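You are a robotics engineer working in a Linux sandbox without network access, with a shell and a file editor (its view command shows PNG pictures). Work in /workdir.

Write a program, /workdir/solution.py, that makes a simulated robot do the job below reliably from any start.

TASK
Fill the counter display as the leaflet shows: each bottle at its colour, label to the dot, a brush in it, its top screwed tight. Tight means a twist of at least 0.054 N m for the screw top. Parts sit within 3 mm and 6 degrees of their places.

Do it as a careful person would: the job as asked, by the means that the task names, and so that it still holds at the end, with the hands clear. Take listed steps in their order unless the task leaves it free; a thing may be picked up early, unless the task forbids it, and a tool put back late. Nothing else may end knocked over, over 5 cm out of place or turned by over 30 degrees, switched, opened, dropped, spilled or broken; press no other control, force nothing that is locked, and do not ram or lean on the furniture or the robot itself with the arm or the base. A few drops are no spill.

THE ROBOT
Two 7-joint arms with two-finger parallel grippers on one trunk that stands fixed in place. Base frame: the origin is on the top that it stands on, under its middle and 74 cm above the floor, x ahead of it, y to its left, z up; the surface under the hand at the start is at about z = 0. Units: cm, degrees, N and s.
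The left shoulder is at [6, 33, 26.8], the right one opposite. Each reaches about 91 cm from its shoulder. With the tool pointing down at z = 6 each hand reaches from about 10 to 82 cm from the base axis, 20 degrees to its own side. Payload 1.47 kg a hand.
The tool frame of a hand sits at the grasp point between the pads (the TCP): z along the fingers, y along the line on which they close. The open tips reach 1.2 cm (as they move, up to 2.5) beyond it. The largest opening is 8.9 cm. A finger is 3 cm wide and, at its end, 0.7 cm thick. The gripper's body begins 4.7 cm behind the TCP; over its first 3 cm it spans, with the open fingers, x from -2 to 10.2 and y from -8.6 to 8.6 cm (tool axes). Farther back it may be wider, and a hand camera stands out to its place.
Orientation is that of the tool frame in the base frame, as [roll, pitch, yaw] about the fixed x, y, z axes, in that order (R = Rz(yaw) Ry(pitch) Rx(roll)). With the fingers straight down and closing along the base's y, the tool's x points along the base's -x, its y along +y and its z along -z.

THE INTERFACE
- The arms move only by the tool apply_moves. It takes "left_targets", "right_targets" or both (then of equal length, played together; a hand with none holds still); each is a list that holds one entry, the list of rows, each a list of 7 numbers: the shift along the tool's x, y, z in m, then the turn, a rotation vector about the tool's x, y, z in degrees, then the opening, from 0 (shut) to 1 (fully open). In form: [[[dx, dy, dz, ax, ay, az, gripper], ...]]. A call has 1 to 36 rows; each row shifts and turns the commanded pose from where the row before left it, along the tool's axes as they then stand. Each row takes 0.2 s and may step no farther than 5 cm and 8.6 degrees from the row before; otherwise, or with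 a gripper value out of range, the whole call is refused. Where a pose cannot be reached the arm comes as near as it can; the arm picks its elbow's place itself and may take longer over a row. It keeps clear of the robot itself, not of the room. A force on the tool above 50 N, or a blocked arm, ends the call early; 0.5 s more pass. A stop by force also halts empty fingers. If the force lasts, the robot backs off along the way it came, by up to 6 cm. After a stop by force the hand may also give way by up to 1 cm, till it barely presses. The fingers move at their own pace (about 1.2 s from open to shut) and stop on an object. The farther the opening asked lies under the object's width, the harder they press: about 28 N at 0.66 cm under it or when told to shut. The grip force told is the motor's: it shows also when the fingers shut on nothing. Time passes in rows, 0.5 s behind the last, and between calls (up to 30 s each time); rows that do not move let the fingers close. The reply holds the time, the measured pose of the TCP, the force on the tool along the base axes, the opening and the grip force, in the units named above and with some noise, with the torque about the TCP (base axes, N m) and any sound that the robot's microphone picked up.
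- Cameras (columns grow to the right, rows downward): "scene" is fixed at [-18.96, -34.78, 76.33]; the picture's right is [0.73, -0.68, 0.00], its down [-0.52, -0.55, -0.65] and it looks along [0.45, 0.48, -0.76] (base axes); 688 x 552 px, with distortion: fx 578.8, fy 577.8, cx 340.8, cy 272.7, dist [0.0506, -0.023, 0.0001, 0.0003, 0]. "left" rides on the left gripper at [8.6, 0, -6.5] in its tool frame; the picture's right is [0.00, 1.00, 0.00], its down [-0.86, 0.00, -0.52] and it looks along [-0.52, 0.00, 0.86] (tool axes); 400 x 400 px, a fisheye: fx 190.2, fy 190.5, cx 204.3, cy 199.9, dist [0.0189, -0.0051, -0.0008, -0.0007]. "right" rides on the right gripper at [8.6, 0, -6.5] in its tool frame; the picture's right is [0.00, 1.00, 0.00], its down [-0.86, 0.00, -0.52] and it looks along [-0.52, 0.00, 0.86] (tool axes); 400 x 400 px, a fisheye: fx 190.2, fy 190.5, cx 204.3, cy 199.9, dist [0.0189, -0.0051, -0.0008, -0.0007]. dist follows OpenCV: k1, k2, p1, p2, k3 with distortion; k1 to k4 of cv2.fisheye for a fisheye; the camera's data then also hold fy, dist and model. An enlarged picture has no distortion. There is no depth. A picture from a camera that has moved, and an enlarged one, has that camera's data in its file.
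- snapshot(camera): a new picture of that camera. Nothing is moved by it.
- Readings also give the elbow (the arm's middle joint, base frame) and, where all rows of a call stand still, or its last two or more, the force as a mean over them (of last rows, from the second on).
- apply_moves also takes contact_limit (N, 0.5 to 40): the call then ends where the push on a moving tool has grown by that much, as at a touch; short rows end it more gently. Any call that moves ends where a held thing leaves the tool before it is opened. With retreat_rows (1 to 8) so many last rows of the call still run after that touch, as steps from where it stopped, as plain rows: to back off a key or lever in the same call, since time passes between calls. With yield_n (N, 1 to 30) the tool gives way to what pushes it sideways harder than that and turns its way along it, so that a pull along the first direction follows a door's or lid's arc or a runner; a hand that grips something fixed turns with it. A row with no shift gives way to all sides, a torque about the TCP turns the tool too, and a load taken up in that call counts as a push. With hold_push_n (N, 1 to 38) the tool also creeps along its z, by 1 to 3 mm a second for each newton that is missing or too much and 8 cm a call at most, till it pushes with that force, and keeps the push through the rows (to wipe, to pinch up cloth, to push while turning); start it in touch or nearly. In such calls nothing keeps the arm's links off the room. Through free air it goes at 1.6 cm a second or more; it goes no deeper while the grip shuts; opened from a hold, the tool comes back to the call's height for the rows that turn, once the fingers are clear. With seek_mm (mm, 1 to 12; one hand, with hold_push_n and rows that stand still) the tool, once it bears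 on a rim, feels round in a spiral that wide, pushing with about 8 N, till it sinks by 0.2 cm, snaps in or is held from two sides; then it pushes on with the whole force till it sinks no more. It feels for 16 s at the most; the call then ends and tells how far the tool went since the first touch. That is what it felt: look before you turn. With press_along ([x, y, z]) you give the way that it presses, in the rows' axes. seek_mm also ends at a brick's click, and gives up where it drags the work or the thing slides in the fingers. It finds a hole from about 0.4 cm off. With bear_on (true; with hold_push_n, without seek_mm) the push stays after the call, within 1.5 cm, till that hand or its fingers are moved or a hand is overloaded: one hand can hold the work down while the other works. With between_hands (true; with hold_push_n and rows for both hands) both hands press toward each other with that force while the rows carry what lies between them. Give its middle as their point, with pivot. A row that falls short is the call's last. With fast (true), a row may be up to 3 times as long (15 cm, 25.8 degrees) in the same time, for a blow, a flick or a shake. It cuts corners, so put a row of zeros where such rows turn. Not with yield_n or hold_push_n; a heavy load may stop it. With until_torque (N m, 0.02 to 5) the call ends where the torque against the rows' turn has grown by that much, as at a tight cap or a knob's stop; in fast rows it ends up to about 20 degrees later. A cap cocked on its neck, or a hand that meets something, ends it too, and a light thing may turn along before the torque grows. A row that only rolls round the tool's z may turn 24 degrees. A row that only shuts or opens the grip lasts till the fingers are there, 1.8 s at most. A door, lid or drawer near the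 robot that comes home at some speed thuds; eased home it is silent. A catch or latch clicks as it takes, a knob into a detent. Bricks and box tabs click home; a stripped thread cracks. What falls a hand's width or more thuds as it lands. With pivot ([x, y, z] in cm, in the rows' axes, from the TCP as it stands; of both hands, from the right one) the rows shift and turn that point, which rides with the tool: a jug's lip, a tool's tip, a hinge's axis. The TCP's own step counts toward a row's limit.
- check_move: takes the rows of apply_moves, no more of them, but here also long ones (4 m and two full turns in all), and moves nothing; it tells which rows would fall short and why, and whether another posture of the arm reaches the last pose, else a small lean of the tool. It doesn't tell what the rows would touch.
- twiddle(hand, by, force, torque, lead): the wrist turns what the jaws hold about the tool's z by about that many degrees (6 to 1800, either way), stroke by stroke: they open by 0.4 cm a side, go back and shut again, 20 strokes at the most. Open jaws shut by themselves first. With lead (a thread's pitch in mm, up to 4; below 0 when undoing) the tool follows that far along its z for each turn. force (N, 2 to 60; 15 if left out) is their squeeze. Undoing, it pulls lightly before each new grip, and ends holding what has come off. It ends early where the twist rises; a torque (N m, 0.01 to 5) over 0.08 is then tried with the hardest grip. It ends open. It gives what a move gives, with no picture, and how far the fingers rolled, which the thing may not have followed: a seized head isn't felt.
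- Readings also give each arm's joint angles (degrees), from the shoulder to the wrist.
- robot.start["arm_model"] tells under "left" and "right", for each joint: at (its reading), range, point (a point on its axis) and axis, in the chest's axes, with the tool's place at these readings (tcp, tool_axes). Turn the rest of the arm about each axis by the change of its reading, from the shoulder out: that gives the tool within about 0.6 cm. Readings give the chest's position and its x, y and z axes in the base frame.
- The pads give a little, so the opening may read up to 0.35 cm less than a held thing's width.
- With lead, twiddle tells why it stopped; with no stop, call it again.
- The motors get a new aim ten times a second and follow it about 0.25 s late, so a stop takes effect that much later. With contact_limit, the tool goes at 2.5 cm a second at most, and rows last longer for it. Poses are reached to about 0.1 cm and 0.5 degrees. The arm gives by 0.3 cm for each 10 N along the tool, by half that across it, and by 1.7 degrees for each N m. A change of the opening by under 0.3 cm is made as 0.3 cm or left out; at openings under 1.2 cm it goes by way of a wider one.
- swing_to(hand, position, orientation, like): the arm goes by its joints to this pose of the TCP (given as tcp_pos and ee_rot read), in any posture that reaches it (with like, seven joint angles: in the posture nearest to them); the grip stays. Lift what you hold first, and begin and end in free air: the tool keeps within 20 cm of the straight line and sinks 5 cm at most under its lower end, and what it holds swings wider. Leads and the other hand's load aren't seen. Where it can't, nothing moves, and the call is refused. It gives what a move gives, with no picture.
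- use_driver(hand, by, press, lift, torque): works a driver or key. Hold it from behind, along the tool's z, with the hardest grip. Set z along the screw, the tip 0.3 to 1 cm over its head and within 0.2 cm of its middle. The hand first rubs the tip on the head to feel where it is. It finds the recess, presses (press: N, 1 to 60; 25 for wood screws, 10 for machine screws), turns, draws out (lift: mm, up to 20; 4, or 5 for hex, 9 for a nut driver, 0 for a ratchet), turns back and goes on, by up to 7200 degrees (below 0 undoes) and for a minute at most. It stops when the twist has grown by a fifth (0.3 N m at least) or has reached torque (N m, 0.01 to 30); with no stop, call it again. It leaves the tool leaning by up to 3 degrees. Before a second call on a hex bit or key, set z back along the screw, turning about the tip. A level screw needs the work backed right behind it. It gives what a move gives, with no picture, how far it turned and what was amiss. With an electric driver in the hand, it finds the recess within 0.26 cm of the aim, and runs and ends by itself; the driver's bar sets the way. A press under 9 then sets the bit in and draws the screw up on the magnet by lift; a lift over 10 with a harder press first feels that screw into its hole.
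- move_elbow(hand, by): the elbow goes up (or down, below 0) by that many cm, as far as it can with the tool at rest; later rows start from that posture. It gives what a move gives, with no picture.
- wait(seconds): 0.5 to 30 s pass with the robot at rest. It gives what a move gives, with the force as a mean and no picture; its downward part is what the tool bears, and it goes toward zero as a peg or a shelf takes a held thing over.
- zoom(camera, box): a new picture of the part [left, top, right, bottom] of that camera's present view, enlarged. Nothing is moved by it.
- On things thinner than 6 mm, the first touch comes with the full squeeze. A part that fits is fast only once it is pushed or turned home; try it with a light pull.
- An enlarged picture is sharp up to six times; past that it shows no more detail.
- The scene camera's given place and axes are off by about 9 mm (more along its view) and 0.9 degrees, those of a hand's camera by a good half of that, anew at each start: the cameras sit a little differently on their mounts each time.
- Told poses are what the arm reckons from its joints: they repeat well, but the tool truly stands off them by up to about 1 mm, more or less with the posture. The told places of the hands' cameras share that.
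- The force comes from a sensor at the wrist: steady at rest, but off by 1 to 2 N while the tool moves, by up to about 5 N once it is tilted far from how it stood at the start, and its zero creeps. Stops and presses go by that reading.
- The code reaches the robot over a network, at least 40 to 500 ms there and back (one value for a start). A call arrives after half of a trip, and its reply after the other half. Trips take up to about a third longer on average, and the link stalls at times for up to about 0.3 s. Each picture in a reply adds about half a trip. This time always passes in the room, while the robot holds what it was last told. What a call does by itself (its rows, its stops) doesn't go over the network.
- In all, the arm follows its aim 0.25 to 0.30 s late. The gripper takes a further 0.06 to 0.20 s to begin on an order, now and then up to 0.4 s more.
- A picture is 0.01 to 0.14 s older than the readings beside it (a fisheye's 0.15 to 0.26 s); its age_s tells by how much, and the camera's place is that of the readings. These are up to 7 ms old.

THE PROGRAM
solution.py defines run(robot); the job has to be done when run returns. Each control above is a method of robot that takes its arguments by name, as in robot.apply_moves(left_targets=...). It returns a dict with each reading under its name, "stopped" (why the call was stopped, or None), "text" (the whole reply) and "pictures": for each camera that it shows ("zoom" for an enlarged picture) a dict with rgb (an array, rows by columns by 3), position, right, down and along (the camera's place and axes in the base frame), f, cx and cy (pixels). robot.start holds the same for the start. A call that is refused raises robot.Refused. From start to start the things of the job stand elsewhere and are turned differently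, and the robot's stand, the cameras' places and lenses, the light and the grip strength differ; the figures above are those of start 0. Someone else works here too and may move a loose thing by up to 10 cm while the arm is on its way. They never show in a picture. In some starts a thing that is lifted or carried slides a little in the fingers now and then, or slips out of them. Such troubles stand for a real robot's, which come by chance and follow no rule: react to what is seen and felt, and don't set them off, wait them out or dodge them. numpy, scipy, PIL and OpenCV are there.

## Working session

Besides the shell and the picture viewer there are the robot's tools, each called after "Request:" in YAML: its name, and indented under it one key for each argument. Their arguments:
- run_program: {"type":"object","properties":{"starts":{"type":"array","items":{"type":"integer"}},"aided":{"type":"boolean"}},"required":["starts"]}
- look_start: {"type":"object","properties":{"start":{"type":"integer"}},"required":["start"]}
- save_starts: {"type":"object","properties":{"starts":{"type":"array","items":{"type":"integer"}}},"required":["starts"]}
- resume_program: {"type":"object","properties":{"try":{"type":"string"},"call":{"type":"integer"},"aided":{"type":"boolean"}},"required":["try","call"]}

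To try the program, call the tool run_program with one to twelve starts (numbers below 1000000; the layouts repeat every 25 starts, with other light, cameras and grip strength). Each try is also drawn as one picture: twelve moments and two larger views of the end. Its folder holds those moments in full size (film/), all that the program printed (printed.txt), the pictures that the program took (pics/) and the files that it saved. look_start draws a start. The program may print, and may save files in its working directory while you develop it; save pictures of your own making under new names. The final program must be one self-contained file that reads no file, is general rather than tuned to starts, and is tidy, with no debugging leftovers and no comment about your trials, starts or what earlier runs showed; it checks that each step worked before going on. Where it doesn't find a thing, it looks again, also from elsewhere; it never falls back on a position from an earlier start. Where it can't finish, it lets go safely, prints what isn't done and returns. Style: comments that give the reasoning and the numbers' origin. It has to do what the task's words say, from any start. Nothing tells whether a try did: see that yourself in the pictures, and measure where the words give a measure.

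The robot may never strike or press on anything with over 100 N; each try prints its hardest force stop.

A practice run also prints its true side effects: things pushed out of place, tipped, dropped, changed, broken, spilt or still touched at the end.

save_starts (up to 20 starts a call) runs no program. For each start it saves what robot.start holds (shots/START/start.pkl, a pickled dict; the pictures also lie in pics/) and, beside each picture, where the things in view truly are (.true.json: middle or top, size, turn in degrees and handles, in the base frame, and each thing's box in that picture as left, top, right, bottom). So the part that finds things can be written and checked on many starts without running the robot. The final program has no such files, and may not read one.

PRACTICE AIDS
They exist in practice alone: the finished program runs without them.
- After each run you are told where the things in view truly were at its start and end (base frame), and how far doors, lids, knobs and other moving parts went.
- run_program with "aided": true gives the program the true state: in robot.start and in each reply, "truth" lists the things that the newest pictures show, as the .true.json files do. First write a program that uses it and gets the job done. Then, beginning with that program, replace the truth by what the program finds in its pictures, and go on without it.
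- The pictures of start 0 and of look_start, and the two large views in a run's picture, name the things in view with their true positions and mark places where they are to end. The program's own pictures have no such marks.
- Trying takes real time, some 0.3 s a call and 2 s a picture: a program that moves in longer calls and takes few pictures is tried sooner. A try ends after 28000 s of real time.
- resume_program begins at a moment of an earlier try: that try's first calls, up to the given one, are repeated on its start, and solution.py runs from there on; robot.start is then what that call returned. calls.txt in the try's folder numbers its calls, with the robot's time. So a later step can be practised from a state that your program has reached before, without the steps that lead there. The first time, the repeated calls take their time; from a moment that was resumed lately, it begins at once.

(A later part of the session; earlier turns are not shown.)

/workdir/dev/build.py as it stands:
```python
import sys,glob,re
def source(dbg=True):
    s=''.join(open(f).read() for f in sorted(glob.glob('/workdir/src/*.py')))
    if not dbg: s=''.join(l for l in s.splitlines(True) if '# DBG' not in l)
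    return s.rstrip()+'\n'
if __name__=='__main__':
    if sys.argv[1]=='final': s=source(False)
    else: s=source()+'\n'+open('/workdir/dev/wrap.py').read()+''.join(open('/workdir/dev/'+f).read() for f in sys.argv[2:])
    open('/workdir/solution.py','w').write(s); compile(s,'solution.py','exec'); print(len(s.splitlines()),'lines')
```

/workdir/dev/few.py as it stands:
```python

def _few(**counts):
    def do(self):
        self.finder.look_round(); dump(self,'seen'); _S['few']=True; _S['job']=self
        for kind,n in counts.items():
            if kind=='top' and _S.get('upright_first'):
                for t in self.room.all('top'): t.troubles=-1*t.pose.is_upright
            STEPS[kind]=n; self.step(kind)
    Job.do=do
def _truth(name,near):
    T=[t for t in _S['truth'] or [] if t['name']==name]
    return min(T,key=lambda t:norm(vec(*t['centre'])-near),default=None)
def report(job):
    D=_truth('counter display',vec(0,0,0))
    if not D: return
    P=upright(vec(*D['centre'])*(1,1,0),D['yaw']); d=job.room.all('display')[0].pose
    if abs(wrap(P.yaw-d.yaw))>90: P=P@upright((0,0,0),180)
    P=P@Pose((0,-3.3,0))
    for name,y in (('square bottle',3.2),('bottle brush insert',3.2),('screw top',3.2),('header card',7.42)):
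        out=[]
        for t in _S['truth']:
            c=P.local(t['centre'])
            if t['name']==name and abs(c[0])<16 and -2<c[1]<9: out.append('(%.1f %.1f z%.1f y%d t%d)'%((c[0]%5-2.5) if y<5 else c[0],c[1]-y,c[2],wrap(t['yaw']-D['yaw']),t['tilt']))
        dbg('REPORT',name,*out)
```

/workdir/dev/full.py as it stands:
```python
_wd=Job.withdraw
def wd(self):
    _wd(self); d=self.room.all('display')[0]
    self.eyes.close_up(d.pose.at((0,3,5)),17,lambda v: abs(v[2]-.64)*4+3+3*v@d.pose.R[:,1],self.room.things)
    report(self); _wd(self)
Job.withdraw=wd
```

Request:
run_program:
  starts: [2,20,21]
  aided: true

```text
start 2: the program ran to its end; ended at 572 s after 444 calls; force stops 0; side effects: none; picture: runs/053_start2/film.png
truly, at the start (base frame, cm): counter display middle [24.6, -21.0, 1.1], turned -89.0 degrees; square bottle middle [15.9, 20.7, 2.5], turned 162.0 degrees; bottle brush insert middle [14.4, -43.1, 3.4], turned -76.0 degrees; square bottle middle [7.1, -52.6, 2.5], turned -124.0 degrees; bottle brush insert middle [15.2, -46.5, 3.4], turned -76.0 degrees; square bottle middle [26.2, 15.1, 2.5], turned -7.0 degrees; bottle brush insert middle [16.0, -49.9, 3.4], turned -76.0 degrees; square bottle middle [11.6, 2.9, 2.5], turned -1.0 degrees; bottle brush insert middle [18.2, -42.1, 3.4], turned -76.0 degrees; square bottle middle [38.6, 12.0, 2.5], turned -97.0 degrees; bottle brush insert middle [19.1, -45.5, 3.4], turned -76.0 degrees; square bottle middle [27.5, -63.3, 2.5], turned -164.0 degrees; bottle brush insert middle [19.9, -48.9, 3.4], turned -76.0 degrees; header card middle [37.1, -44.3, 6.1], turned -86.0 degrees; screw top middle [19.5, 6.4, 1.0], turned 143.0 degrees; screw top middle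 [29.0, -0.7, 1.0], turned -50.0 degrees
truly, at the end (base frame, cm): counter display middle [24.6, -21.0, 1.1], turned -89.0 degrees; square bottle middle [15.9, 20.7, 2.5], turned 162.0 degrees; bottle brush insert middle [14.4, -43.1, 3.4], turned -76.0 degrees; square bottle middle [7.1, -52.6, 2.5], turned -124.0 degrees; bottle brush insert middle [15.2, -46.5, 3.4], turned -76.0 degrees; square bottle middle [26.2, 15.1, 2.5], turned -7.0 degrees; bottle brush insert middle [16.0, -49.9, 3.4], turned -76.0 degrees; square bottle middle [11.6, 2.9, 2.5], turned -1.0 degrees; bottle brush insert middle [18.2, -42.1, 3.4], turned -76.0 degrees; square bottle middle [38.6, 12.0, 2.5], turned -97.0 degrees; bottle brush insert middle [19.1, -45.5, 3.4], turned -76.0 degrees; square bottle middle [27.5, -63.3, 2.5], turned -164.0 degrees; bottle brush insert middle [19.9, -48.9, 3.4], turned -76.0 degrees; header card middle [38.8, -25.8, 0.1], turned -88.0 degrees; screw top middle [5.5, -10.0, 1.0], turned -164.0 degrees; screw top middle [19.5, 6.4, 1.0], turned 143.0 degrees
Not done: 6 x bottle, 6 x brush, 6 x top, 1 x card, as a card can't be found or brought to its place.

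start 20: the program ran to its end; ended at 435 s after 316 calls; force stops 0; side effects: none; picture: runs/053_start20/film.png
truly, at the start (base frame, cm): counter display middle [26.4, 4.0, 1.1], turned -179.0 degrees; square bottle middle [12.7, 49.6, 2.5], turned -68.0 degrees; bottle brush insert middle [18.9, -6.0, 3.4], turned -85.0 degrees; square bottle middle [0.5, -19.1, 2.5], turned -59.0 degrees; bottle brush insert middle [19.2, -9.5, 3.4], turned -85.0 degrees; square bottle middle [16.9, 32.3, 2.5], turned -97.0 degrees; bottle brush insert middle [19.5, -13.0, 3.4], turned -85.0 degrees; square bottle middle [12.3, 41.7, 2.5], turned -100.0 degrees; bottle brush insert middle [22.9, -5.7, 3.4], turned -85.0 degrees; square bottle middle [28.2, 49.0, 2.5], turned 95.0 degrees; bottle brush insert middle [23.2, -9.1, 3.4], turned -85.0 degrees; square bottle middle [10.6, -24.9, 2.5], turned -103.0 degrees; bottle brush insert middle [23.5, -12.6, 3.4], turned -85.0 degrees; header card middle [39.0, -12.2, 6.1], turned -85.0 degrees; screw top middle [8.9, 15.0, 1.0], turned -37.0 degrees; screw top middle [-0.4, 24.6, 1.0], turned 89.0 degrees
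truly, at the end (base frame, cm): counter display middle [26.4, 4.0, 1.1], turned -179.0 degrees; square bottle middle [12.7, 49.6, 2.5], turned -68.0 degrees; bottle brush insert middle [18.9, -6.0, 3.4], turned -85.0 degrees; square bottle middle [0.5, -19.1, 2.5], turned -59.0 degrees; bottle brush insert middle [19.2, -9.5, 3.4], turned -85.0 degrees; square bottle middle [16.9, 32.3, 2.5], turned -97.0 degrees; bottle brush insert middle [19.5, -13.0, 3.4], turned -85.0 degrees; square bottle middle [12.3, 41.7, 2.5], turned -100.0 degrees; bottle brush insert middle [22.9, -5.7, 3.4], turned -85.0 degrees; square bottle middle [28.2, 49.0, 2.5], turned 95.0 degrees; bottle brush insert middle [23.2, -9.1, 3.4], turned -85.0 degrees; square bottle middle [10.6, -24.9, 2.5], turned -103.0 degrees; bottle brush insert middle [23.5, -12.6, 3.4], turned -85.0 degrees; header card middle [26.5, -0.2, 6.3], turned -179.0 degrees; screw top middle [8.9, 15.0, 1.0], turned -37.0 degrees; screw top middle [-0.4, 24.6, 1.0], turned 89.0 degrees
The display is filled.

start 21: the program ran to its end; ended at 725 s after 469 calls; force stops 0; side effects: none; picture: runs/053_start21/film.png
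truly, at the start (base frame, cm): counter display middle [23.5, 20.0, 1.1], turned -90.0 degrees; square bottle middle [13.8, 57.0, 2.5], turned -101.0 degrees; bottle brush insert middle [10.0, 0.8, 3.4], turned -99.0 degrees; square bottle middle [17.5, -16.8, 2.5], turned -148.0 degrees; bottle brush insert middle [9.4, -2.7, 3.4], turned -99.0 degrees; square bottle middle [19.2, 56.3, 2.5], turned -82.0 degrees; bottle brush insert middle [8.9, -6.2, 3.4], turned -99.0 degrees; square bottle middle [18.0, 50.1, 2.5], turned 24.0 degrees; bottle brush insert middle [13.9, 0.2, 3.4], turned -99.0 degrees; square bottle middle [34.0, 61.6, 2.5], turned -10.0 degrees; bottle brush insert middle [13.4, -3.3, 3.4], turned -99.0 degrees; square bottle middle [32.1, -13.1, 2.5], turned -68.0 degrees; bottle brush insert middle [12.9, -6.8, 3.4], turned -99.0 degrees; header card middle [41.4, 4.6, 6.1], turned -105.0 degrees; screw top middle [8.0, 23.3, 1.0], turned -79.0 degrees; screw top middle [3.3, 41.2, 1.0], turned -87.0 degrees
truly, at the end (base frame, cm): counter display middle [23.5, 20.0, 1.1], turned -90.0 degrees; square bottle middle [13.8, 57.0, 2.5], turned -101.0 degrees; bottle brush insert middle [10.0, 0.8, 3.4], turned -99.0 degrees; square bottle middle [17.5, -16.8, 2.5], turned -148.0 degrees; bottle brush insert middle [9.4, -2.7, 3.4], turned -99.0 degrees; square bottle middle [19.2, 56.3, 2.5], turned -82.0 degrees; bottle brush insert middle [8.9, -6.2, 3.4], turned -99.0 degrees; square bottle middle [18.0, 50.1, 2.5], turned 24.0 degrees; bottle brush insert middle [13.9, 0.2, 3.4], turned -99.0 degrees; square bottle middle [34.0, 61.6, 2.5], turned -10.0 degrees; bottle brush insert middle [13.4, -3.3, 3.4], turned -99.0 degrees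; square bottle middle [32.1, -13.1, 2.5], turned -68.0 degrees; bottle brush insert middle [12.9, -6.8, 3.4], turned -99.0 degrees; header card middle [27.9, 11.9, 2.3], turned -90.0 degrees; screw top middle [8.0, 23.3, 1.0], turned -79.0 degrees; screw top middle [3.3, 41.2, 1.0], turned -87.0 degrees
Not done: 6 x bottle, 6 x brush, 6 x top, 1 x card, as a card can't be found or brought to its place.
```

```bash
cd /workdir; for s in 2 20 21; do echo "== $s"; grep -E "DROP|SCOOP|DRAG|drag|scooped|  truth|HAND OVER|card fit|TROUBLE|GLITCH|REPORT header|Error|PUT" runs/053_start$s/trace.txt | grep -v "isn't where" | cut -c1-150 | head -18; done
```

```text
== 2
229 PUT home 2.3 [ 28.78 -21.     0.8 ] [ 28. -44.   0. 156.   0.  68. 117.]
235 DROP [ 32.75 -25.95  11.01]
258 card fit 1.0 [ 38.82 -25.84   0.19] -0.01 (array([-0.02,  0.04, -0.09]), -88.0, 90)
284 card fit 1.0 [ 38.83 -25.82   0.17] -0.01 (array([-0.03,  0.02, -0.07]), -88.0, 90)
310 card fit 1.0 [ 38.83 -25.83   0.13] -0.01 (array([-0.03,  0.03, -0.03]), -88.0, 90)
338 card fit 1.0 [ 38.84 -25.82   0.19] -0.01 (array([-0.04,  0.02, -0.09]), -88.0, 90)
366 card fit 1.0 [ 38.84 -25.83   0.19] -0.01 (array([-0.04,  0.03, -0.09]), -88.0, 90)
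393 card fit 1.0 [ 38.82 -25.83   0.17] -0.01 (array([-0.02,  0.03, -0.07]), -88.0, 90)
423 card fit 1.0 [ 38.81 -25.84   0.17] -0.01 (array([-0.01,  0.04, -0.07]), -88.0, 90)
452 card fit 1.0 [ 38.83 -25.82   0.17] -0.01 (array([-0.03,  0.02, -0.07]), -88.0, 90)
478 card fit 1.0 [ 38.84 -25.82   0.16] -0.01 (array([-0.04,  0.02, -0.06]), -88.0, 90)
504 card fit 1.0 [ 38.82 -25.83   0.21] -0.01 (array([-0.02,  0.03, -0.11]), -88.0, 90)
532 card fit 1.0 [ 38.82 -25.82   0.19] -0.01 (array([-0.02,  0.02, -0.09]), -88.0, 90)
559 card fit 1.0 [ 38.81 -25.82   0.18] -0.01 (array([-0.01,  0.02, -0.08]), -88.0, 90)
572 REPORT header card
== 20
240 DROP [ 39.4  -11.83   7.51]
268 card fit 1.0 [ 33.9  -12.39   1.27] -0.21 (array([-0.1 , -0.11,  0.03]), -85.0, 102)
268 DRAG left [  65.   17.    0.  118.   -0.   45. -110.] [ 27.6  -13.06   3.07] [ 33.11 -12.52   3.07] -1.0
281 drag from [-0.05 -0.01 -0.46] [-0.1 -0.1  0.6]
287 drag to [-0.19 -0.03 -0.01] [-2.2  0.   3.6]
312 card fit 1.0 [ 37.98 -12.13   1.77] -0.32 (array([-0.08, -0.07,  0.03]), -85.0, 109)
312 DRAG left [  61.   20.   -0.  114.    0.   47. -114.] [ 31.83 -12.8    3.04] [ 34.45 -12.55   3.04] -1.0
324 drag from [-0.02 -0.03 -0.33] [-0.3  0.5  0.6]
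328 drag to [-0.02 -0.02 -0.13] [-2.6 -0.1  3.6]
358 card fit 1.0 [ 40.11 -11.95   1.95] 0.0 (array([-0.01, -0.05, -0.05]), -85.0, 90)
358 SCOOP left [ 67.  23.   8. 116. -55.  49.  29.] 2.51 [ 2.2   0.   12.15] pitch 54.09 steeper 54.0
373 scooped 1.45 [ 0.03 -0.23 -0.26] [0.1 3.4 6.3] [-0.15 -0.29 -0.06]
379   truth (array([ 0.05, -0.04,  0.02]), -84.0, 36)
379 PUT home 2.3 [26.46 -0.19  0.8 ] [  61.  -17.   -0.  134.   -0.   63. -118.]
435 REPORT header card (-0.0 0.1 z6.3 y0 t0)
== 21
305 PUT home 2.3 [27.73 20.03  0.8 ] [ 31. -45.  -0. 156.  -0.  69. -59.]
311 DROP [36.89 11.82 12.57]
340 card fit 1.0 [31.46 12.64  1.63] 0.23 (array([ 0.04, -0.04, -0.03]), -98.0, 77)
340 DRAG left [  32.   -6.   -0.  146.   -0.   40. -147.] [37.85 12.75  3.31] [33.05 12.73  3.31] -1.0
353 drag from [ 0.07 -0.06 -0.55] [ 0.4 -0.3  0.4]
360 drag to [ 0.11 -0.06 -0.09] [4.8 0.8 4.8]
391 card fit 1.0 [27.85 11.95  2.3 ] 0.0 (array([ 0.05, -0.05,  0.  ]), -90.0, 90)
423 card fit 1.0 [27.82 11.95  2.4 ] 0.0 (array([ 0.08, -0.05, -0.1 ]), -90.0, 90)
455 card fit 1.0 [27.85 11.97  2.3 ] 0.01 (array([ 0.05, -0.07, -0.  ]), -90.0, 90)
488 card fit 1.0 [27.85 11.95  2.34] 0.0 (array([ 0.05, -0.05, -0.04]), -90.0, 90)
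519 card fit 1.0 [27.87 11.95  2.3 ] 0.01 (array([ 0.03, -0.05, -0.  ]), -90.0, 90)
552 card fit 1.0 [27.85 11.95  2.35] 0.0 (array([ 0.05, -0.05, -0.05]), -90.0, 90)
584 card fit 1.0 [27.87 11.95  2.29] 0.01 (array([ 0.03, -0.05,  0.01]), -90.0, 90)
616 card fit 1.0 [27.84 11.96  2.39] 0.0 (array([ 0.06, -0.06, -0.09]), -90.0, 90)
647 card fit 1.0 [27.84 11.95  2.32] 0.0 (array([ 0.06, -0.05, -0.02]), -90.0, 90)
679 card fit 1.0 [27.83 11.94  2.34] 0.0 (array([ 0.07, -0.04, -0.04]), -90.0, 90)
711 card fit 1.0 [27.86 11.95  2.34] 0.0 (array([ 0.04, -0.05, -0.04]), -90.0, 90)
724 REPORT header card (8.1 0.3 z2.3 y0 t90)
```

```bash
cd /workdir/dev; cp -r ../src ../src_bak10; python3 build.py dev few.py full.py; cat troubles.sh last.py
```

```text
3190 lines
#!/bin/bash
for d in /workdir/runs/$(printf %03d $1)_start*; do echo "== ${d##*start}: $(grep TROUBLE $d/trace.txt | sed "s/TROUBLE //; s/isn't where it was/MISSING/; s/the //g; s/there is //; s/would fall short from this posture/SHORT/" | awk '{t=$1; $1=""; if($0!=p){printf "%s%s;",t,$0} else printf "%s,",t; p=$0}' | cut -c1-${W:-420})"; done
from env import *
ims=[];ls=[]
for R in runs(*map(int,sys.argv[1:])):
    p=R.pic(len(R.log)-1); c=p.e['args'][0]; px=p.project(c); im=p.rgb[:,:,::-1]
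    ims.append(im.copy()); ls.append(str(R.n))
mont(ims,'/workdir/view/a.png',4,400,ls)
```

Request:
run_program:
  starts: [325,326,327,328,329,330,331,332,333,334,335,336]
  aided: true

```text
start 325: the program ran to its end; ended at 1759 s after 1048 calls; force stops 0; side effects: none; picture: runs/054_start325/film.png
truly, at the start (base frame, cm): counter display middle [27.3, 20.8, 1.1], turned -135.0 degrees; square bottle middle [25.1, 67.1, 2.5], turned -108.0 degrees; bottle brush insert middle [19.5, -2.2, 3.4], turned -57.0 degrees; square bottle middle [0.5, -14.2, 2.5], turned -24.0 degrees; bottle brush insert middle [21.4, -5.2, 3.4], turned -57.0 degrees; square bottle middle [38.0, 52.0, 2.5], turned -110.0 degrees; bottle brush insert middle [23.3, -8.1, 3.4], turned -57.0 degrees; square bottle middle [11.9, 56.5, 2.5], turned -119.0 degrees; bottle brush insert middle [22.9, -0.1, 3.4], turned -57.0 degrees; square bottle middle [43.8, 57.1, 2.5], turned 94.0 degrees; bottle brush insert middle [24.7, -3.0, 3.4], turned -57.0 degrees; square bottle middle [17.6, -14.8, 2.5], turned -111.0 degrees; bottle brush insert middle [26.6, -6.0, 3.4], turned -57.0 degrees; header card middle [37.8, -7.3, 6.1], turned -87.0 degrees; screw top middle [13.1, 43.3, 1.7], turned -76.0 degrees; screw top middle [21.2, 50.8, 1.0], turned 136.0 degrees
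truly, at the end (base frame, cm): counter display middle [27.3, 20.8, 1.1], turned -136.0 degrees; square bottle middle [36.2, 29.5, 3.7], turned -135.0 degrees; square bottle middle [32.6, 26.0, 3.7], turned -135.0 degrees; square bottle middle [29.1, 22.5, 3.7], turned -135.0 degrees; square bottle middle [25.5, 19.0, 3.7], turned -135.0 degrees; square bottle middle [21.9, 15.5, 3.7], turned -135.0 degrees; square bottle middle [18.4, 12.0, 3.7], turned -135.0 degrees; header card middle [30.3, 17.8, 6.3], turned -136.0 degrees; screw top middle [25.5, 19.0, 6.7], turned -140.0 degrees; screw top middle [18.4, 12.0, 6.7], turned -38.0 degrees; screw top middle [36.2, 29.5, 6.7], turned 110.0 degrees; screw top middle [29.1, 22.5, 6.7], turned -139.0 degrees; screw top middle [32.6, 26.0, 6.7], turned -51.0 degrees; screw top middle [21.9, 15.5, 6.7], turned -87.0 degrees
The display is filled.

start 326: the program ran to its end; ended at 1612 s after 1012 calls; force stops 0; side effects: none; picture: runs/054_start326/film.png
truly, at the start (base frame, cm): counter display middle [21.3, -11.2, 1.1], turned -87.0 degrees; square bottle middle [19.6, 35.4, 2.5], turned 161.0 degrees; bottle brush insert middle [22.4, -32.7, 3.4], turned -112.0 degrees; square bottle middle [6.2, -50.0, 2.5], turned -22.0 degrees; bottle brush insert middle [21.0, -35.9, 3.4], turned -112.0 degrees; square bottle middle [42.2, 22.1, 2.5], turned -44.0 degrees; bottle brush insert middle [19.7, -39.1, 3.4], turned -112.0 degrees; square bottle middle [32.2, 10.1, 2.5], turned -79.0 degrees; bottle brush insert middle [26.1, -34.2, 3.4], turned -112.0 degrees; square bottle middle [24.3, 26.1, 2.5], turned 70.0 degrees; bottle brush insert middle [24.7, -37.4, 3.4], turned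 -112.0 degrees; square bottle middle [13.8, -47.9, 2.5], turned -60.0 degrees; bottle brush insert middle [23.4, -40.7, 3.4], turned -112.0 degrees; header card middle [34.8, -30.8, 6.1], turned -87.0 degrees; screw top middle [6.4, 6.4, 1.0], turned 139.0 degrees; screw top middle [12.1, 17.4, 1.0], turned 133.0 degrees
truly, at the end (base frame, cm): counter display middle [21.3, -11.2, 1.1], turned -87.0 degrees; square bottle middle [20.7, 1.3, 3.7], turned -86.0 degrees; square bottle middle [20.9, -3.7, 3.7], turned -87.0 degrees; square bottle middle [21.2, -8.7, 3.7], turned -87.0 degrees; square bottle middle [21.4, -13.7, 3.7], turned -87.0 degrees; square bottle middle [21.6, -18.7, 3.7], turned -86.0 degrees; square bottle middle [21.8, -23.7, 3.7], turned -87.0 degrees; header card middle [25.7, -11.0, 6.3], turned -87.0 degrees; screw top middle [21.2, -8.7, 6.7], turned 177.0 degrees; screw top middle [21.6, -18.7, 6.7], turned -52.0 degrees; screw top middle [20.9, -3.7, 6.7], turned 114.0 degrees; screw top middle [21.8, -23.7, 6.7], turned -148.0 degrees; screw top middle [21.4, -13.7, 6.7], turned -51.0 degrees; screw top middle [20.7, 1.3, 6.7], turned 73.0 degrees
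The display is filled.

start 327: the program ran to its end; ended at 1819 s after 1067 calls; force stops 0; side effects: none; picture: runs/054_start327/film.png
truly, at the start (base frame, cm): counter display middle [24.6, -21.1, 1.1], turned -89.0 degrees; square bottle middle [15.9, 20.7, 2.5], turned 162.0 degrees; bottle brush insert middle [14.3, -43.1, 3.4], turned -76.0 degrees; square bottle middle [7.1, -52.6, 2.5], turned -124.0 degrees; bottle brush insert middle [15.2, -46.5, 3.4], turned -76.0 degrees; square bottle middle [26.2, 15.1, 2.5], turned -7.0 degrees; bottle brush insert middle [16.0, -49.9, 3.4], turned -76.0 degrees; bottle brush insert middle [18.2, -42.1, 3.4], turned -76.0 degrees; square bottle middle [38.6, 12.0, 2.5], turned -97.0 degrees; bottle brush insert middle [19.1, -45.5, 3.4], turned -76.0 degrees; square bottle middle [27.5, -63.3, 2.5], turned -164.0 degrees; bottle brush insert middle [19.9, -48.9, 3.4], turned -76.0 degrees; header card middle [37.0, -44.3, 6.1], turned -86.0 degrees; screw top middle [19.5, 6.4, 1.0], turned 143.0 degrees; screw top middle [29.0, -0.7, 1.0], turned -50.0 degrees; screw top middle [36.8, 4.0, 1.0], turned -39.0 degrees
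truly, at the end (base frame, cm): counter display middle [24.6, -21.0, 1.1], turned -89.0 degrees; square bottle middle [24.5, -8.5, 3.7], turned -89.0 degrees; bottle brush insert middle [24.5, -13.5, 4.5], turned 73.0 degrees; square bottle middle [24.5, -13.5, 3.7], turned -88.0 degrees; bottle brush insert middle [24.6, -23.5, 4.5], turned 65.0 degrees; square bottle middle [24.6, -18.5, 3.7], turned -89.0 degrees; bottle brush insert middle [24.7, -33.6, 4.5], turned -25.0 degrees; square bottle middle [24.6, -23.5, 3.7], turned -89.0 degrees; bottle brush insert middle [24.4, -8.6, 4.5], turned 68.0 degrees; square bottle middle [24.6, -28.6, 3.7], turned -89.0 degrees; bottle brush insert middle [24.6, -18.6, 4.5], turned 67.0 degrees; square bottle middle [24.7, -33.6, 3.7], turned -89.0 degrees; bottle brush insert middle [24.6, -28.6, 4.5], turned 3.0 degrees; header card middle [28.8, -21.0, 6.3], turned -89.0 degrees; screw top middle [24.6, -18.5, 6.7], turned 97.0 degrees; screw top middle [24.6, -23.5, 6.7], turned -85.0 degrees
The display is filled.

start 328: the program ran to its end; ended at 1836 s after 1132 calls; force stops 0; side effects: none; picture: runs/054_start328/film.png
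truly, at the start (base frame, cm): counter display middle [23.5, -21.4, 1.1], turned 91.0 degrees; bottle brush insert middle [20.5, -41.5, 3.4], turned -90.0 degrees; square bottle middle [10.8, -45.5, 2.5], turned 82.0 degrees; bottle brush insert middle [20.5, -45.0, 3.4], turned -90.0 degrees; square bottle middle [38.3, -1.0, 2.5], turned 34.0 degrees; bottle brush insert middle [20.5, -48.5, 3.4], turned -90.0 degrees; bottle brush insert middle [24.5, -41.5, 3.4], turned -90.0 degrees; square bottle middle [27.5, 20.1, 2.5], turned 130.0 degrees; bottle brush insert middle [24.5, -45.0, 3.4], turned -90.0 degrees; square bottle middle [19.5, -62.5, 2.5], turned 165.0 degrees; bottle brush insert middle [24.5, -48.5, 3.4], turned -90.0 degrees; header card middle [36.0, -43.9, 6.1], turned -83.0 degrees; screw top middle [30.9, 4.1, 1.0], turned -94.0 degrees; screw top middle [22.4, -0.7, 1.0], turned 148.0 degrees; screw top middle [18.6, 6.3, 1.7], turned -62.0 degrees; screw top middle [39.0, -16.4, 1.0], turned -161.0 degrees
truly, at the end (base frame, cm): counter display middle [23.1, -21.7, 1.1], turned 92.0 degrees; square bottle middle [23.5, -34.2, 3.7], turned 92.0 degrees; bottle brush insert middle [23.4, -29.2, 4.5], turned -89.0 degrees; square bottle middle [23.3, -29.2, 3.7], turned 92.0 degrees; bottle brush insert middle [23.0, -19.2, 4.5], turned -32.0 degrees; square bottle middle [23.2, -24.2, 3.7], turned 93.0 degrees; bottle brush insert middle [23.5, -34.2, 4.5], turned -58.0 degrees; square bottle middle [23.0, -19.2, 3.7], turned 92.0 degrees; bottle brush insert middle [22.7, -9.2, 4.5], turned -26.0 degrees; square bottle middle [22.9, -14.2, 3.7], turned 92.0 degrees; bottle brush insert middle [23.2, -24.1, 4.5], turned -53.0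 degrees; square bottle middle [22.7, -9.2, 3.7], turned 92.0 degrees; bottle brush insert middle [22.9, -14.2, 4.5], turned -5.0 degrees; header card middle [18.9, -21.8, 6.3], turned 92.0 degrees; screw top middle [23.0, -19.2, 6.7], turned 64.0 degrees; screw top middle [23.2, -24.2, 6.7], turned -81.0 degrees
The display is filled.

start 329: the program ran to its end; ended at 1968 s after 1039 calls; force stops 0; side effects: none; picture: runs/054_start329/film.png
truly, at the start (base frame, cm): counter display middle [18.8, -1.0, 1.1], turned -101.0 degrees; square bottle middle [22.9, 37.4, 2.5], turned -25.0 degrees; bottle brush insert middle [18.5, -23.7, 3.4], turned -80.0 degrees; bottle brush insert middle [19.1, -27.1, 3.4], turned -80.0 degrees; square bottle middle [39.6, 20.1, 2.5], turned 2.0 degrees; bottle brush insert middle [19.7, -30.6, 3.4], turned -80.0 degrees; square bottle middle [18.4, 32.2, 2.5], turned -84.0 degrees; bottle brush insert middle [22.4, -23.0, 3.4], turned -80.0 degrees; square bottle middle [30.5, 41.6, 2.5], turned -14.0 degrees; bottle brush insert middle [23.0, -26.4, 3.4], turned -80.0 degrees; square bottle middle [31.4, -38.4, 2.5], turned -168.0 degrees; bottle brush insert middle [23.6, -29.9, 3.4], turned -80.0 degrees; header card middle [38.7, -17.8, 6.1], turned -102.0 degrees; screw top middle [21.2, 20.9, 1.7], turned -104.0 degrees; screw top middle [14.8, 23.1, 1.7], turned -96.0 degrees; screw top middle [32.8, 22.8, 1.7], turned -71.0 degrees
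truly, at the end (base frame, cm): counter display middle [18.9, -1.0, 1.1], turned -101.0 degrees; square bottle middle [21.2, 11.3, 3.7], turned -100.0 degrees; bottle brush insert middle [20.3, 6.4, 4.5], turned -6.0 degrees; square bottle middle [20.3, 6.4, 3.7], turned -101.0 degrees; bottle brush insert middle [18.4, -3.4, 4.5], turned -5.0 degrees; square bottle middle [19.3, 1.5, 3.7], turned -100.0 degrees; bottle brush insert middle [16.5, -13.2, 4.5], turned -7.0 degrees; square bottle middle [18.4, -3.4, 3.7], turned -100.0 degrees; bottle brush insert middle [21.2, 11.3, 4.5], turned -8.0 degrees; square bottle middle [17.5, -8.3, 3.7], turned -100.0 degrees; bottle brush insert middle [19.3, 1.5, 4.5], turned -7.0 degrees; square bottle middle [16.5, -13.2, 3.7], turned -100.0 degrees; bottle brush insert middle [17.5, -8.3, 4.5], turned 9.0 degrees; header card middle [23.0, -1.7, 6.3], turned -101.0 degrees; screw top middle [20.3, 6.4, 6.7], turned -54.0 degrees; screw top middle [19.3, 1.5, 6.7], turned -164.0 degrees
The display is filled.

start 330: the program ran to its end; ended at 1992 s after 1132 calls; force stops 0; side effects: none; picture: runs/054_start330/film.png
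truly, at the start (base frame, cm): counter display middle [16.5, 16.2, 1.1], turned 19.0 degrees; bottle brush insert middle [16.4, -7.6, 3.4], turned -96.0 degrees; square bottle middle [-5.0, -9.9, 2.5], turned 55.0 degrees; bottle brush insert middle [16.0, -11.1, 3.4], turned -96.0 degrees; square bottle middle [21.1, 48.4, 2.5], turned 55.0 degrees; bottle brush insert middle [15.7, -14.6, 3.4], turned -96.0 degrees; bottle brush insert middle [20.4, -8.0, 3.4], turned -96.0 degrees; square bottle middle [27.0, 56.4, 2.5], turned -173.0 degrees; bottle brush insert middle [20.0, -11.5, 3.4], turned -96.0 degrees; square bottle middle [16.2, -28.7, 2.5], turned -150.0 degrees; bottle brush insert middle [19.6, -15.0, 3.4], turned -96.0 degrees; header card middle [30.5, -11.5, 6.1], turned -71.0 degrees; screw top middle [18.1, 39.5, 1.7], turned -109.0 degrees; screw top middle [24.9, 32.4, 1.0], turned 74.0 degrees; screw top middle [26.2, 48.6, 1.0], turned -65.0 degrees; screw top middle [17.2, 31.0, 1.0], turned 46.0 degrees
truly, at the end (base frame, cm): counter display middle [16.6, 16.2, 1.1], turned 19.0 degrees; square bottle middle [4.7, 12.0, 3.7], turned 20.0 degrees; bottle brush insert middle [9.5, 13.7, 4.5], turned -126.0 degrees; square bottle middle [9.5, 13.7, 3.7], turned 21.0 degrees; bottle brush insert middle [14.2, 15.3, 4.5], turned -102.0 degrees; square bottle middle [14.2, 15.3, 3.7], turned 20.0 degrees; square bottle middle [18.9, 17.0, 3.7], turned 20.0 degrees; square bottle middle [23.6, 18.6, 3.7], turned 20.0 degrees; square bottle middle [28.4, 20.3, 3.7], turned 20.0 degrees; header card middle [15.2, 20.1, 6.3], turned 19.0 degrees; screw top middle [14.2, 15.3, 6.7], turned 156.0 degrees; screw top middle [18.9, 17.0, 6.7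], turned -48.0 degrees; screw top middle [4.7, 12.0, 6.7], turned -178.0 degrees; screw top middle [28.4, 20.3, 6.7], turned 84.0 degrees; screw top middle [9.5, 13.7, 6.7], turned -12.0 degrees; screw top middle [23.6, 18.6, 6.7], turned -69.0 degrees
The display is filled.

start 331: the program ran to its end; ended at 1930 s after 1028 calls; force stops 0; side effects: none; picture: runs/054_start331/film.png
truly, at the start (base frame, cm): counter display middle [15.8, -8.5, 1.1], turned -90.0 degrees; square bottle middle [36.6, 23.6, 2.5], turned 53.0 degrees; bottle brush insert middle [20.8, -28.9, 3.4], turned -95.0 degrees; square bottle middle [14.2, -44.9, 2.5], turned 100.0 degrees; bottle brush insert middle [20.5, -32.4, 3.4], turned -95.0 degrees; square bottle middle [29.6, 16.1, 2.5], turned -104.0 degrees; bottle brush insert middle [20.2, -35.9, 3.4], turned -95.0 degrees; square bottle middle [13.2, 25.0, 2.5], turned -138.0 degrees; bottle brush insert middle [24.8, -29.3, 3.4], turned -95.0 degrees; square bottle middle [29.0, 29.4, 2.5], turned 63.0 degrees; bottle brush insert middle [24.5, -32.8, 3.4], turned -95.0 degrees; square bottle middle [31.6, -42.4, 2.5], turned -114.0 degrees; bottle brush insert middle [24.2, -36.3, 3.4], turned -95.0 degrees; header card middle [35.0, -26.1, 6.1], turned -84.0 degrees; screw top middle [9.4, 13.0, 1.0], turned -80.0 degrees; screw top middle [6.1, 6.3, 1.7], turned -122.0 degrees
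truly, at the end (base frame, cm): counter display middle [15.8, -8.5, 1.1], turned -90.0 degrees; square bottle middle [15.9, 4.0, 3.7], turned -90.0 degrees; square bottle middle [15.9, -1.0, 3.7], turned -89.0 degrees; square bottle middle [15.8, -6.0, 3.7], turned -89.0 degrees; square bottle middle [15.8, -11.0, 3.7], turned -90.0 degrees; square bottle middle [15.8, -16.0, 3.7], turned -90.0 degrees; square bottle middle [15.7, -21.0, 3.7], turned -89.0 degrees; header card middle [20.0, -8.5, 6.3], turned -90.0 degrees; screw top middle [15.8, -6.0, 6.7], turned 108.0 degrees; screw top middle [15.9, 4.0, 6.7], turned -60.0 degrees; screw top middle [15.9, -1.0, 6.7], turned -135.0 degrees; screw top middle [15.8, -16.0, 6.7], turned -93.0 degrees; screw top middle [15.8, -11.0, 6.7], turned -30.0 degrees; screw top middle [15.7, -21.0, 6.7], turned -28.0 degrees
The display is filled.

start 332: the program ran to its end; ended at 2121 s after 1123 calls; force stops 0; side effects: none; picture: runs/054_start332/film.png
truly, at the start (base frame, cm): counter display middle [19.1, 8.2, 1.1], turned -88.0 degrees; square bottle middle [15.1, 57.8, 2.5], turned -122.0 degrees; bottle brush insert middle [19.7, -15.1, 3.4], turned -95.0 degrees; square bottle middle [5.2, -24.0, 2.5], turned 110.0 degrees; bottle brush insert middle [19.4, -18.6, 3.4], turned -95.0 degrees; square bottle middle [44.4, 36.7, 2.5], turned 7.0 degrees; bottle brush insert middle [19.1, -22.1, 3.4], turned -95.0 degrees; square bottle middle [19.6, 47.6, 2.5], turned -100.0 degrees; bottle brush insert middle [23.7, -15.4, 3.4], turned -95.0 degrees; square bottle middle [26.6, 55.6, 2.5], turned -54.0 degrees; bottle brush insert middle [23.4, -18.9, 3.4], turned -95.0 degrees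; square bottle middle [26.9, -33.1, 2.5], turned -34.0 degrees; bottle brush insert middle [23.1, -22.4, 3.4], turned -95.0 degrees; header card middle [32.2, -12.1, 6.1], turned -87.0 degrees; screw top middle [28.3, 24.6, 1.7], turned -72.0 degrees; screw top middle [17.1, 31.0, 1.0], turned 82.0 degrees
truly, at the end (base frame, cm): counter display middle [19.1, 8.3, 1.1], turned -88.0 degrees; square bottle middle [18.8, 20.7, 3.7], turned -88.0 degrees; bottle brush insert middle [18.8, 20.8, 4.5], turned -92.0 degrees; square bottle middle [18.9, 15.7, 3.7], turned -88.0 degrees; bottle brush insert middle [19.0, 10.7, 4.5], turned -120.0 degrees; square bottle middle [19.0, 10.7, 3.7], turned -88.0 degrees; bottle brush insert middle [19.3, 0.8, 4.5], turned -125.0 degrees; square bottle middle [19.2, 5.7, 3.7], turned -88.0 degrees; square bottle middle [19.3, 0.7, 3.7], turned -88.0 degrees; square bottle middle [19.4, -4.3, 3.7], turned -88.0 degrees; header card middle [23.3, 8.4, 6.3], turned -88.0 degrees; screw top middle [18.8, 20.7, 6.7], turned 22.0 degrees; screw top middle [18.9, 15.7, 6.7], turned 49.0 degrees; screw top middle [19.2, 5.7, 6.7], turned -86.0 degrees; screw top middle [19.3, 0.7, 6.7], turned -72.0 degrees; screw top middle [19.0, 10.7, 6.7], turned -122.0 degrees
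The display is filled.

start 333: the program ran to its end; ended at 1855 s after 1129 calls; force stops 0; side effects: none; picture: runs/054_start333/film.png
truly, at the start (base frame, cm): counter display middle [25.1, 10.1, 1.1], turned -150.0 degrees; square bottle middle [16.0, 46.9, 2.5], turned 136.0 degrees; bottle brush insert middle [18.2, -16.7, 3.4], turned -58.0 degrees; square bottle middle [19.2, -38.6, 2.5], turned 120.0 degrees; bottle brush insert middle [20.1, -19.7, 3.4], turned -58.0 degrees; square bottle middle [39.6, 43.2, 2.5], turned -95.0 degrees; bottle brush insert middle [21.9, -22.6, 3.4], turned -58.0 degrees; square bottle middle [25.7, 45.0, 2.5], turned 58.0 degrees; bottle brush insert middle [21.7, -14.6, 3.4], turned -58.0 degrees; square bottle middle [34.7, 54.7, 2.5], turned 66.0 degrees; bottle brush insert middle [23.5, -17.5, 3.4], turned -58.0 degrees; square bottle middle [28.8, -29.7, 2.5], turned 146.0 degrees; bottle brush insert middle [25.3, -20.5, 3.4], turned -58.0 degrees; header card middle [37.0, -13.8, 6.1], turned -95.0 degrees; screw top middle [16.7, 37.4, 1.0], turned -14.0 degrees; screw top middle [4.1, 19.4, 1.0], turned 73.0 degrees
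truly, at the end (base frame, cm): counter display middle [25.1, 10.1, 1.1], turned -150.0 degrees; square bottle middle [35.9, 16.4, 3.7], turned -149.0 degrees; bottle brush insert middle [27.3, 11.3, 4.5], turned -2.0 degrees; square bottle middle [31.6, 13.8, 3.7], turned -149.0 degrees; square bottle middle [27.3, 11.3, 3.7], turned -149.0 degrees; square bottle middle [23.0, 8.8, 3.7], turned -149.0 degrees; square bottle middle [18.6, 6.3, 3.7], turned -149.0 degrees; square bottle middle [14.3, 3.8, 3.7], turned -149.0 degrees; header card middle [27.3, 6.5, 6.3], turned -150.0 degrees; screw top middle [18.6, 6.3, 6.7], turned -68.0 degrees; screw top middle [35.9, 16.4, 6.7], turned -73.0 degrees; screw top middle [27.3, 11.3, 6.7], turned -26.0 degrees; screw top middle [23.0, 8.8, 6.7], turned -65.0 degrees; screw top middle [31.6, 13.8, 6.7], turned -70.0 degrees; screw top middle [14.3, 3.8, 6.7], turned -40.0 degrees
The display is filled.

start 334: the program ran to its end; ended at 1651 s after 1051 calls; force stops 0; side effects: none; picture: runs/054_start334/film.png
truly, at the start (base frame, cm): counter display middle [26.6, 13.7, 1.1], turned -175.0 degrees; square bottle middle [8.9, 47.4, 2.5], turned -142.0 degrees; bottle brush insert middle [17.9, -3.4, 3.4], turned -98.0 degrees; square bottle middle [8.8, -16.9, 2.5], turned 126.0 degrees; bottle brush insert middle [17.4, -6.9, 3.4], turned -98.0 degrees; square bottle middle [26.7, 54.5, 2.5], turned 155.0 degrees; bottle brush insert middle [17.0, -10.3, 3.4], turned -98.0 degrees; square bottle middle [16.1, 43.0, 2.5], turned -147.0 degrees; bottle brush insert middle [21.9, -4.0, 3.4], turned -98.0 degrees; square bottle middle [37.5, 58.7, 2.5], turned -118.0 degrees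; bottle brush insert middle [21.4, -7.4, 3.4], turned -98.0 degrees; square bottle middle [29.0, -23.4, 2.5], turned -4.0 degrees; bottle brush insert middle [20.9, -10.9, 3.4], turned -98.0 degrees; header card middle [37.7, -7.7, 6.1], turned -109.0 degrees; screw top middle [2.4, 21.8, 1.0], turned -158.0 degrees; screw top middle [34.9, 40.0, 1.0], turned -151.0 degrees
truly, at the end (base frame, cm): counter display middle [26.6, 13.7, 1.1], turned -175.0 degrees; square bottle middle [39.0, 14.7, 3.7], turned -175.0 degrees; square bottle middle [34.1, 14.3, 3.7], turned -175.0 degrees; square bottle middle [29.1, 13.9, 3.7], turned -175.0 degrees; bottle brush insert middle [14.1, 12.7, 4.5], turned -85.0 degrees; square bottle middle [24.1, 13.5, 3.7], turned -174.0 degrees; square bottle middle [19.1, 13.1, 3.7], turned -175.0 degrees; square bottle middle [14.1, 12.7, 3.7], turned -175.0 degrees; header card middle [27.0, 9.4, 6.3], turned -175.0 degrees; screw top middle [39.0, 14.7, 6.7], turned 64.0 degrees; screw top middle [24.1, 13.5, 6.7], turned -89.0 degrees; screw top middle [29.1, 13.9, 6.7], turned -73.0 degrees; screw top middle [14.1, 12.7, 6.7], turned -170.0 degrees; screw top middle [34.1, 14.3, 6.7], turned -91.0 degrees; screw top middle [19.1, 13.1, 6.7], turned -81.0 degrees
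The display is filled.

start 335: the program ran to its end; ended at 1866 s after 1090 calls; force stops 0; side effects: none; picture: runs/054_start335/film.png
truly, at the start (base frame, cm): counter display middle [18.9, 8.9, 1.1], turned -89.0 degrees; square bottle middle [11.8, 47.5, 2.5], turned 19.0 degrees; bottle brush insert middle [18.2, -16.1, 3.4], turned -69.0 degrees; square bottle middle [7.6, -21.1, 2.5], turned -91.0 degrees; bottle brush insert middle [19.5, -19.4, 3.4], turned -69.0 degrees; square bottle middle [36.7, 40.1, 2.5], turned -50.0 degrees; bottle brush insert middle [20.8, -22.6, 3.4], turned -69.0 degrees; square bottle middle [20.2, 39.9, 2.5], turned -147.0 degrees; bottle brush insert middle [21.9, -14.7, 3.4], turned -69.0 degrees; square bottle middle [42.7, 42.1, 2.5], turned 26.0 degrees; bottle brush insert middle [23.2, -17.9, 3.4], turned -69.0 degrees; square bottle middle [19.5, -34.9, 2.5], turned 119.0 degrees; bottle brush insert middle [24.5, -21.2, 3.4], turned -69.0 degrees; header card middle [37.7, -8.7, 6.1], turned -94.0 degrees; screw top middle [4.9, 21.4, 1.0], turned -41.0 degrees; screw top middle [19.1, 32.7, 1.0], turned -149.0 degrees
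truly, at the end (base frame, cm): counter display middle [18.9, 8.9, 1.1], turned -89.0 degrees; square bottle middle [18.6, 21.4, 3.7], turned -88.0 degrees; bottle brush insert middle [18.8, 16.4, 4.5], turned -27.0 degrees; square bottle middle [18.7, 16.4, 3.7], turned -88.0 degrees; bottle brush insert middle [19.0, 6.4, 4.5], turned -27.0 degrees; square bottle middle [18.9, 11.4, 3.7], turned -88.0 degrees; square bottle middle [19.0, 6.4, 3.7], turned -88.0 degrees; bottle brush insert middle [18.7, 21.4, 4.5], turned -28.0 degrees; square bottle middle [19.1, 1.4, 3.7], turned -88.0 degrees; square bottle middle [19.2, -3.5, 3.7], turned -88.0 degrees; header card middle [23.1, 9.1, 6.3], turned -88.0 degrees; screw top middle [18.9, 11.4, 6.7], turned 179.0 degrees; screw top middle [18.7, 16.4, 6.7], turned -174.0 degrees; screw top middle [19.0, 6.4, 6.7], turned -114.0 degrees; screw top middle [18.6, 21.4, 6.7], turned 34.0 degrees; screw top middle [19.1, 1.4, 6.7], turned -83.0 degrees
The display is filled.

start 336: the program ran to its end; ended at 2315 s after 1141 calls; force stops 0; side effects: none; picture: runs/054_start336/film.png
truly, at the start (base frame, cm): counter display middle [20.1, 8.9, 1.1], turned -88.0 degrees; square bottle middle [15.4, 57.4, 2.5], turned -84.0 degrees; bottle brush insert middle [15.2, -13.7, 3.4], turned -81.0 degrees; square bottle middle [9.5, -22.3, 2.5], turned 25.0 degrees; bottle brush insert middle [15.8, -17.2, 3.4], turned -81.0 degrees; square bottle middle [38.9, 33.6, 2.5], turned -96.0 degrees; bottle brush insert middle [16.3, -20.6, 3.4], turned -81.0 degrees; square bottle middle [19.7, 41.3, 2.5], turned 177.0 degrees; bottle brush insert middle [19.1, -13.1, 3.4], turned -81.0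 degrees; square bottle middle [33.8, 38.9, 2.5], turned 101.0 degrees; bottle brush insert middle [19.7, -16.5, 3.4], turned -81.0 degrees; square bottle middle [36.7, -37.1, 2.5], turned 7.0 degrees; bottle brush insert middle [20.3, -20.0, 3.4], turned -81.0 degrees; header card middle [36.1, -5.7, 6.1], turned -61.0 degrees; screw top middle [4.1, 19.7, 1.0], turned 106.0 degrees; screw top middle [15.0, 35.0, 1.0], turned 102.0 degrees
truly, at the end (base frame, cm): counter display middle [20.1, 8.8, 1.1], turned -88.0 degrees; square bottle middle [19.6, 21.3, 3.7], turned -87.0 degrees; bottle brush insert middle [19.8, 16.3, 4.5], turned -55.0 degrees; square bottle middle [19.8, 16.3, 3.7], turned -87.0 degrees; square bottle middle [20.0, 11.3, 3.7], turned -87.0 degrees; bottle brush insert middle [20.5, -3.6, 4.5], turned -117.0 degrees; square bottle middle [20.1, 6.4, 3.7], turned -87.0 degrees; square bottle middle [20.3, 1.3, 3.7], turned -87.0 degrees; bottle brush insert middle [20.0, 11.3, 4.5], turned -55.0 degrees; square bottle middle [20.5, -3.7, 3.7], turned -88.0 degrees; header card middle [24.3, 8.9, 6.3], turned -88.0 degrees; screw top middle [19.6, 21.3, 6.7], turned -115.0 degrees; screw top middle [20.5, -3.7, 6.7], turned -98.0 degrees; screw top middle [19.8, 16.3, 6.7], turned -17.0 degrees; screw top middle [20.0, 11.3, 6.7], turned -171.0 degrees; screw top middle [20.3, 1.3, 6.7], turned -63.0 degrees
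The display is filled.
```

```bash
cd /workdir; W=400 dev/troubles.sh 54; for d in runs/054_*; do echo "${d##*start} $(grep 'REPORT screw' $d/trace.txt | grep -o 'z[0-9.]*' | tr '\n' ' ') | $(grep 'screw tight' $d/trace.txt | awk '{printf "%d ",$4}') | $(grep -c GLITCH $d/trace.txt) $(tail -1 $d/trace.txt)"; done
```

```text
== 325: 419 a bottle MISSING;538,
== 326: 
== 327: 1573 a top MISSING;
== 328: 471 a bottle MISSING;584 bottle doesn't go into its pocket;687 a brush MISSING;
== 329: 1856 right hand fell short by 0.1 cm;
== 330: 
== 331: 
== 332: 407 a bottle MISSING;
== 333: 1799 card doesn't go down into slot;
== 334: 
== 335: 451 a bottle MISSING;
== 336: 2124 card doesn't go down into slot;2183,2246,
325 z6.7 z6.7  | 718 714 720 713 719 716  | 0 1759 END real 1667.68 cpu 205.43
326 z6.7 z6.7 z6.7 z6.7 z6.7 z6.7  | 714 714 717 718 718 715  | 0 1612 END real 1568.08 cpu 173.2
327 z6.7 z6.7  | 722 722 717 720 721 722  | 0 1818 END real 1496.49 cpu 126.21
328 z6.7 z6.7  | 719 721 719 722 721 715  | 0 1836 END real 1646.2 cpu 177.18
329 z6.7 z6.7  | 716 723 722 721 718 36  | 0 1968 END real 1702.33 cpu 195.21
330 z6.7 z6.7  | 723 711 717 713 715 719  | 0 1992 END real 1743.76 cpu 219.82
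331 z6.7 z6.7  | 721 720 720 725 722 721  | 0 1929 END real 1657.72 cpu 164.44
332 z6.7 z6.7  | 722 715 717 721 719 719  | 0 2121 END real 1789.19 cpu 240.55
333 z6.7 z6.7  | 724 716 717 719 721 715  | 0 1855 END real 1736.72 cpu 227.6
334 z6.7 z6.7  | 711 718 718 711 720 719  | 0 1651 END real 1606.49 cpu 199.49
335 z6.7 z6.7  | 719 720 717 722 719 717  | 0 1866 END real 1658.82 cpu 179.23
336 z6.7 z6.7  | 719 718 717 717 718 719  | 0 2314 END real 1890.13 cpu 227.92
```

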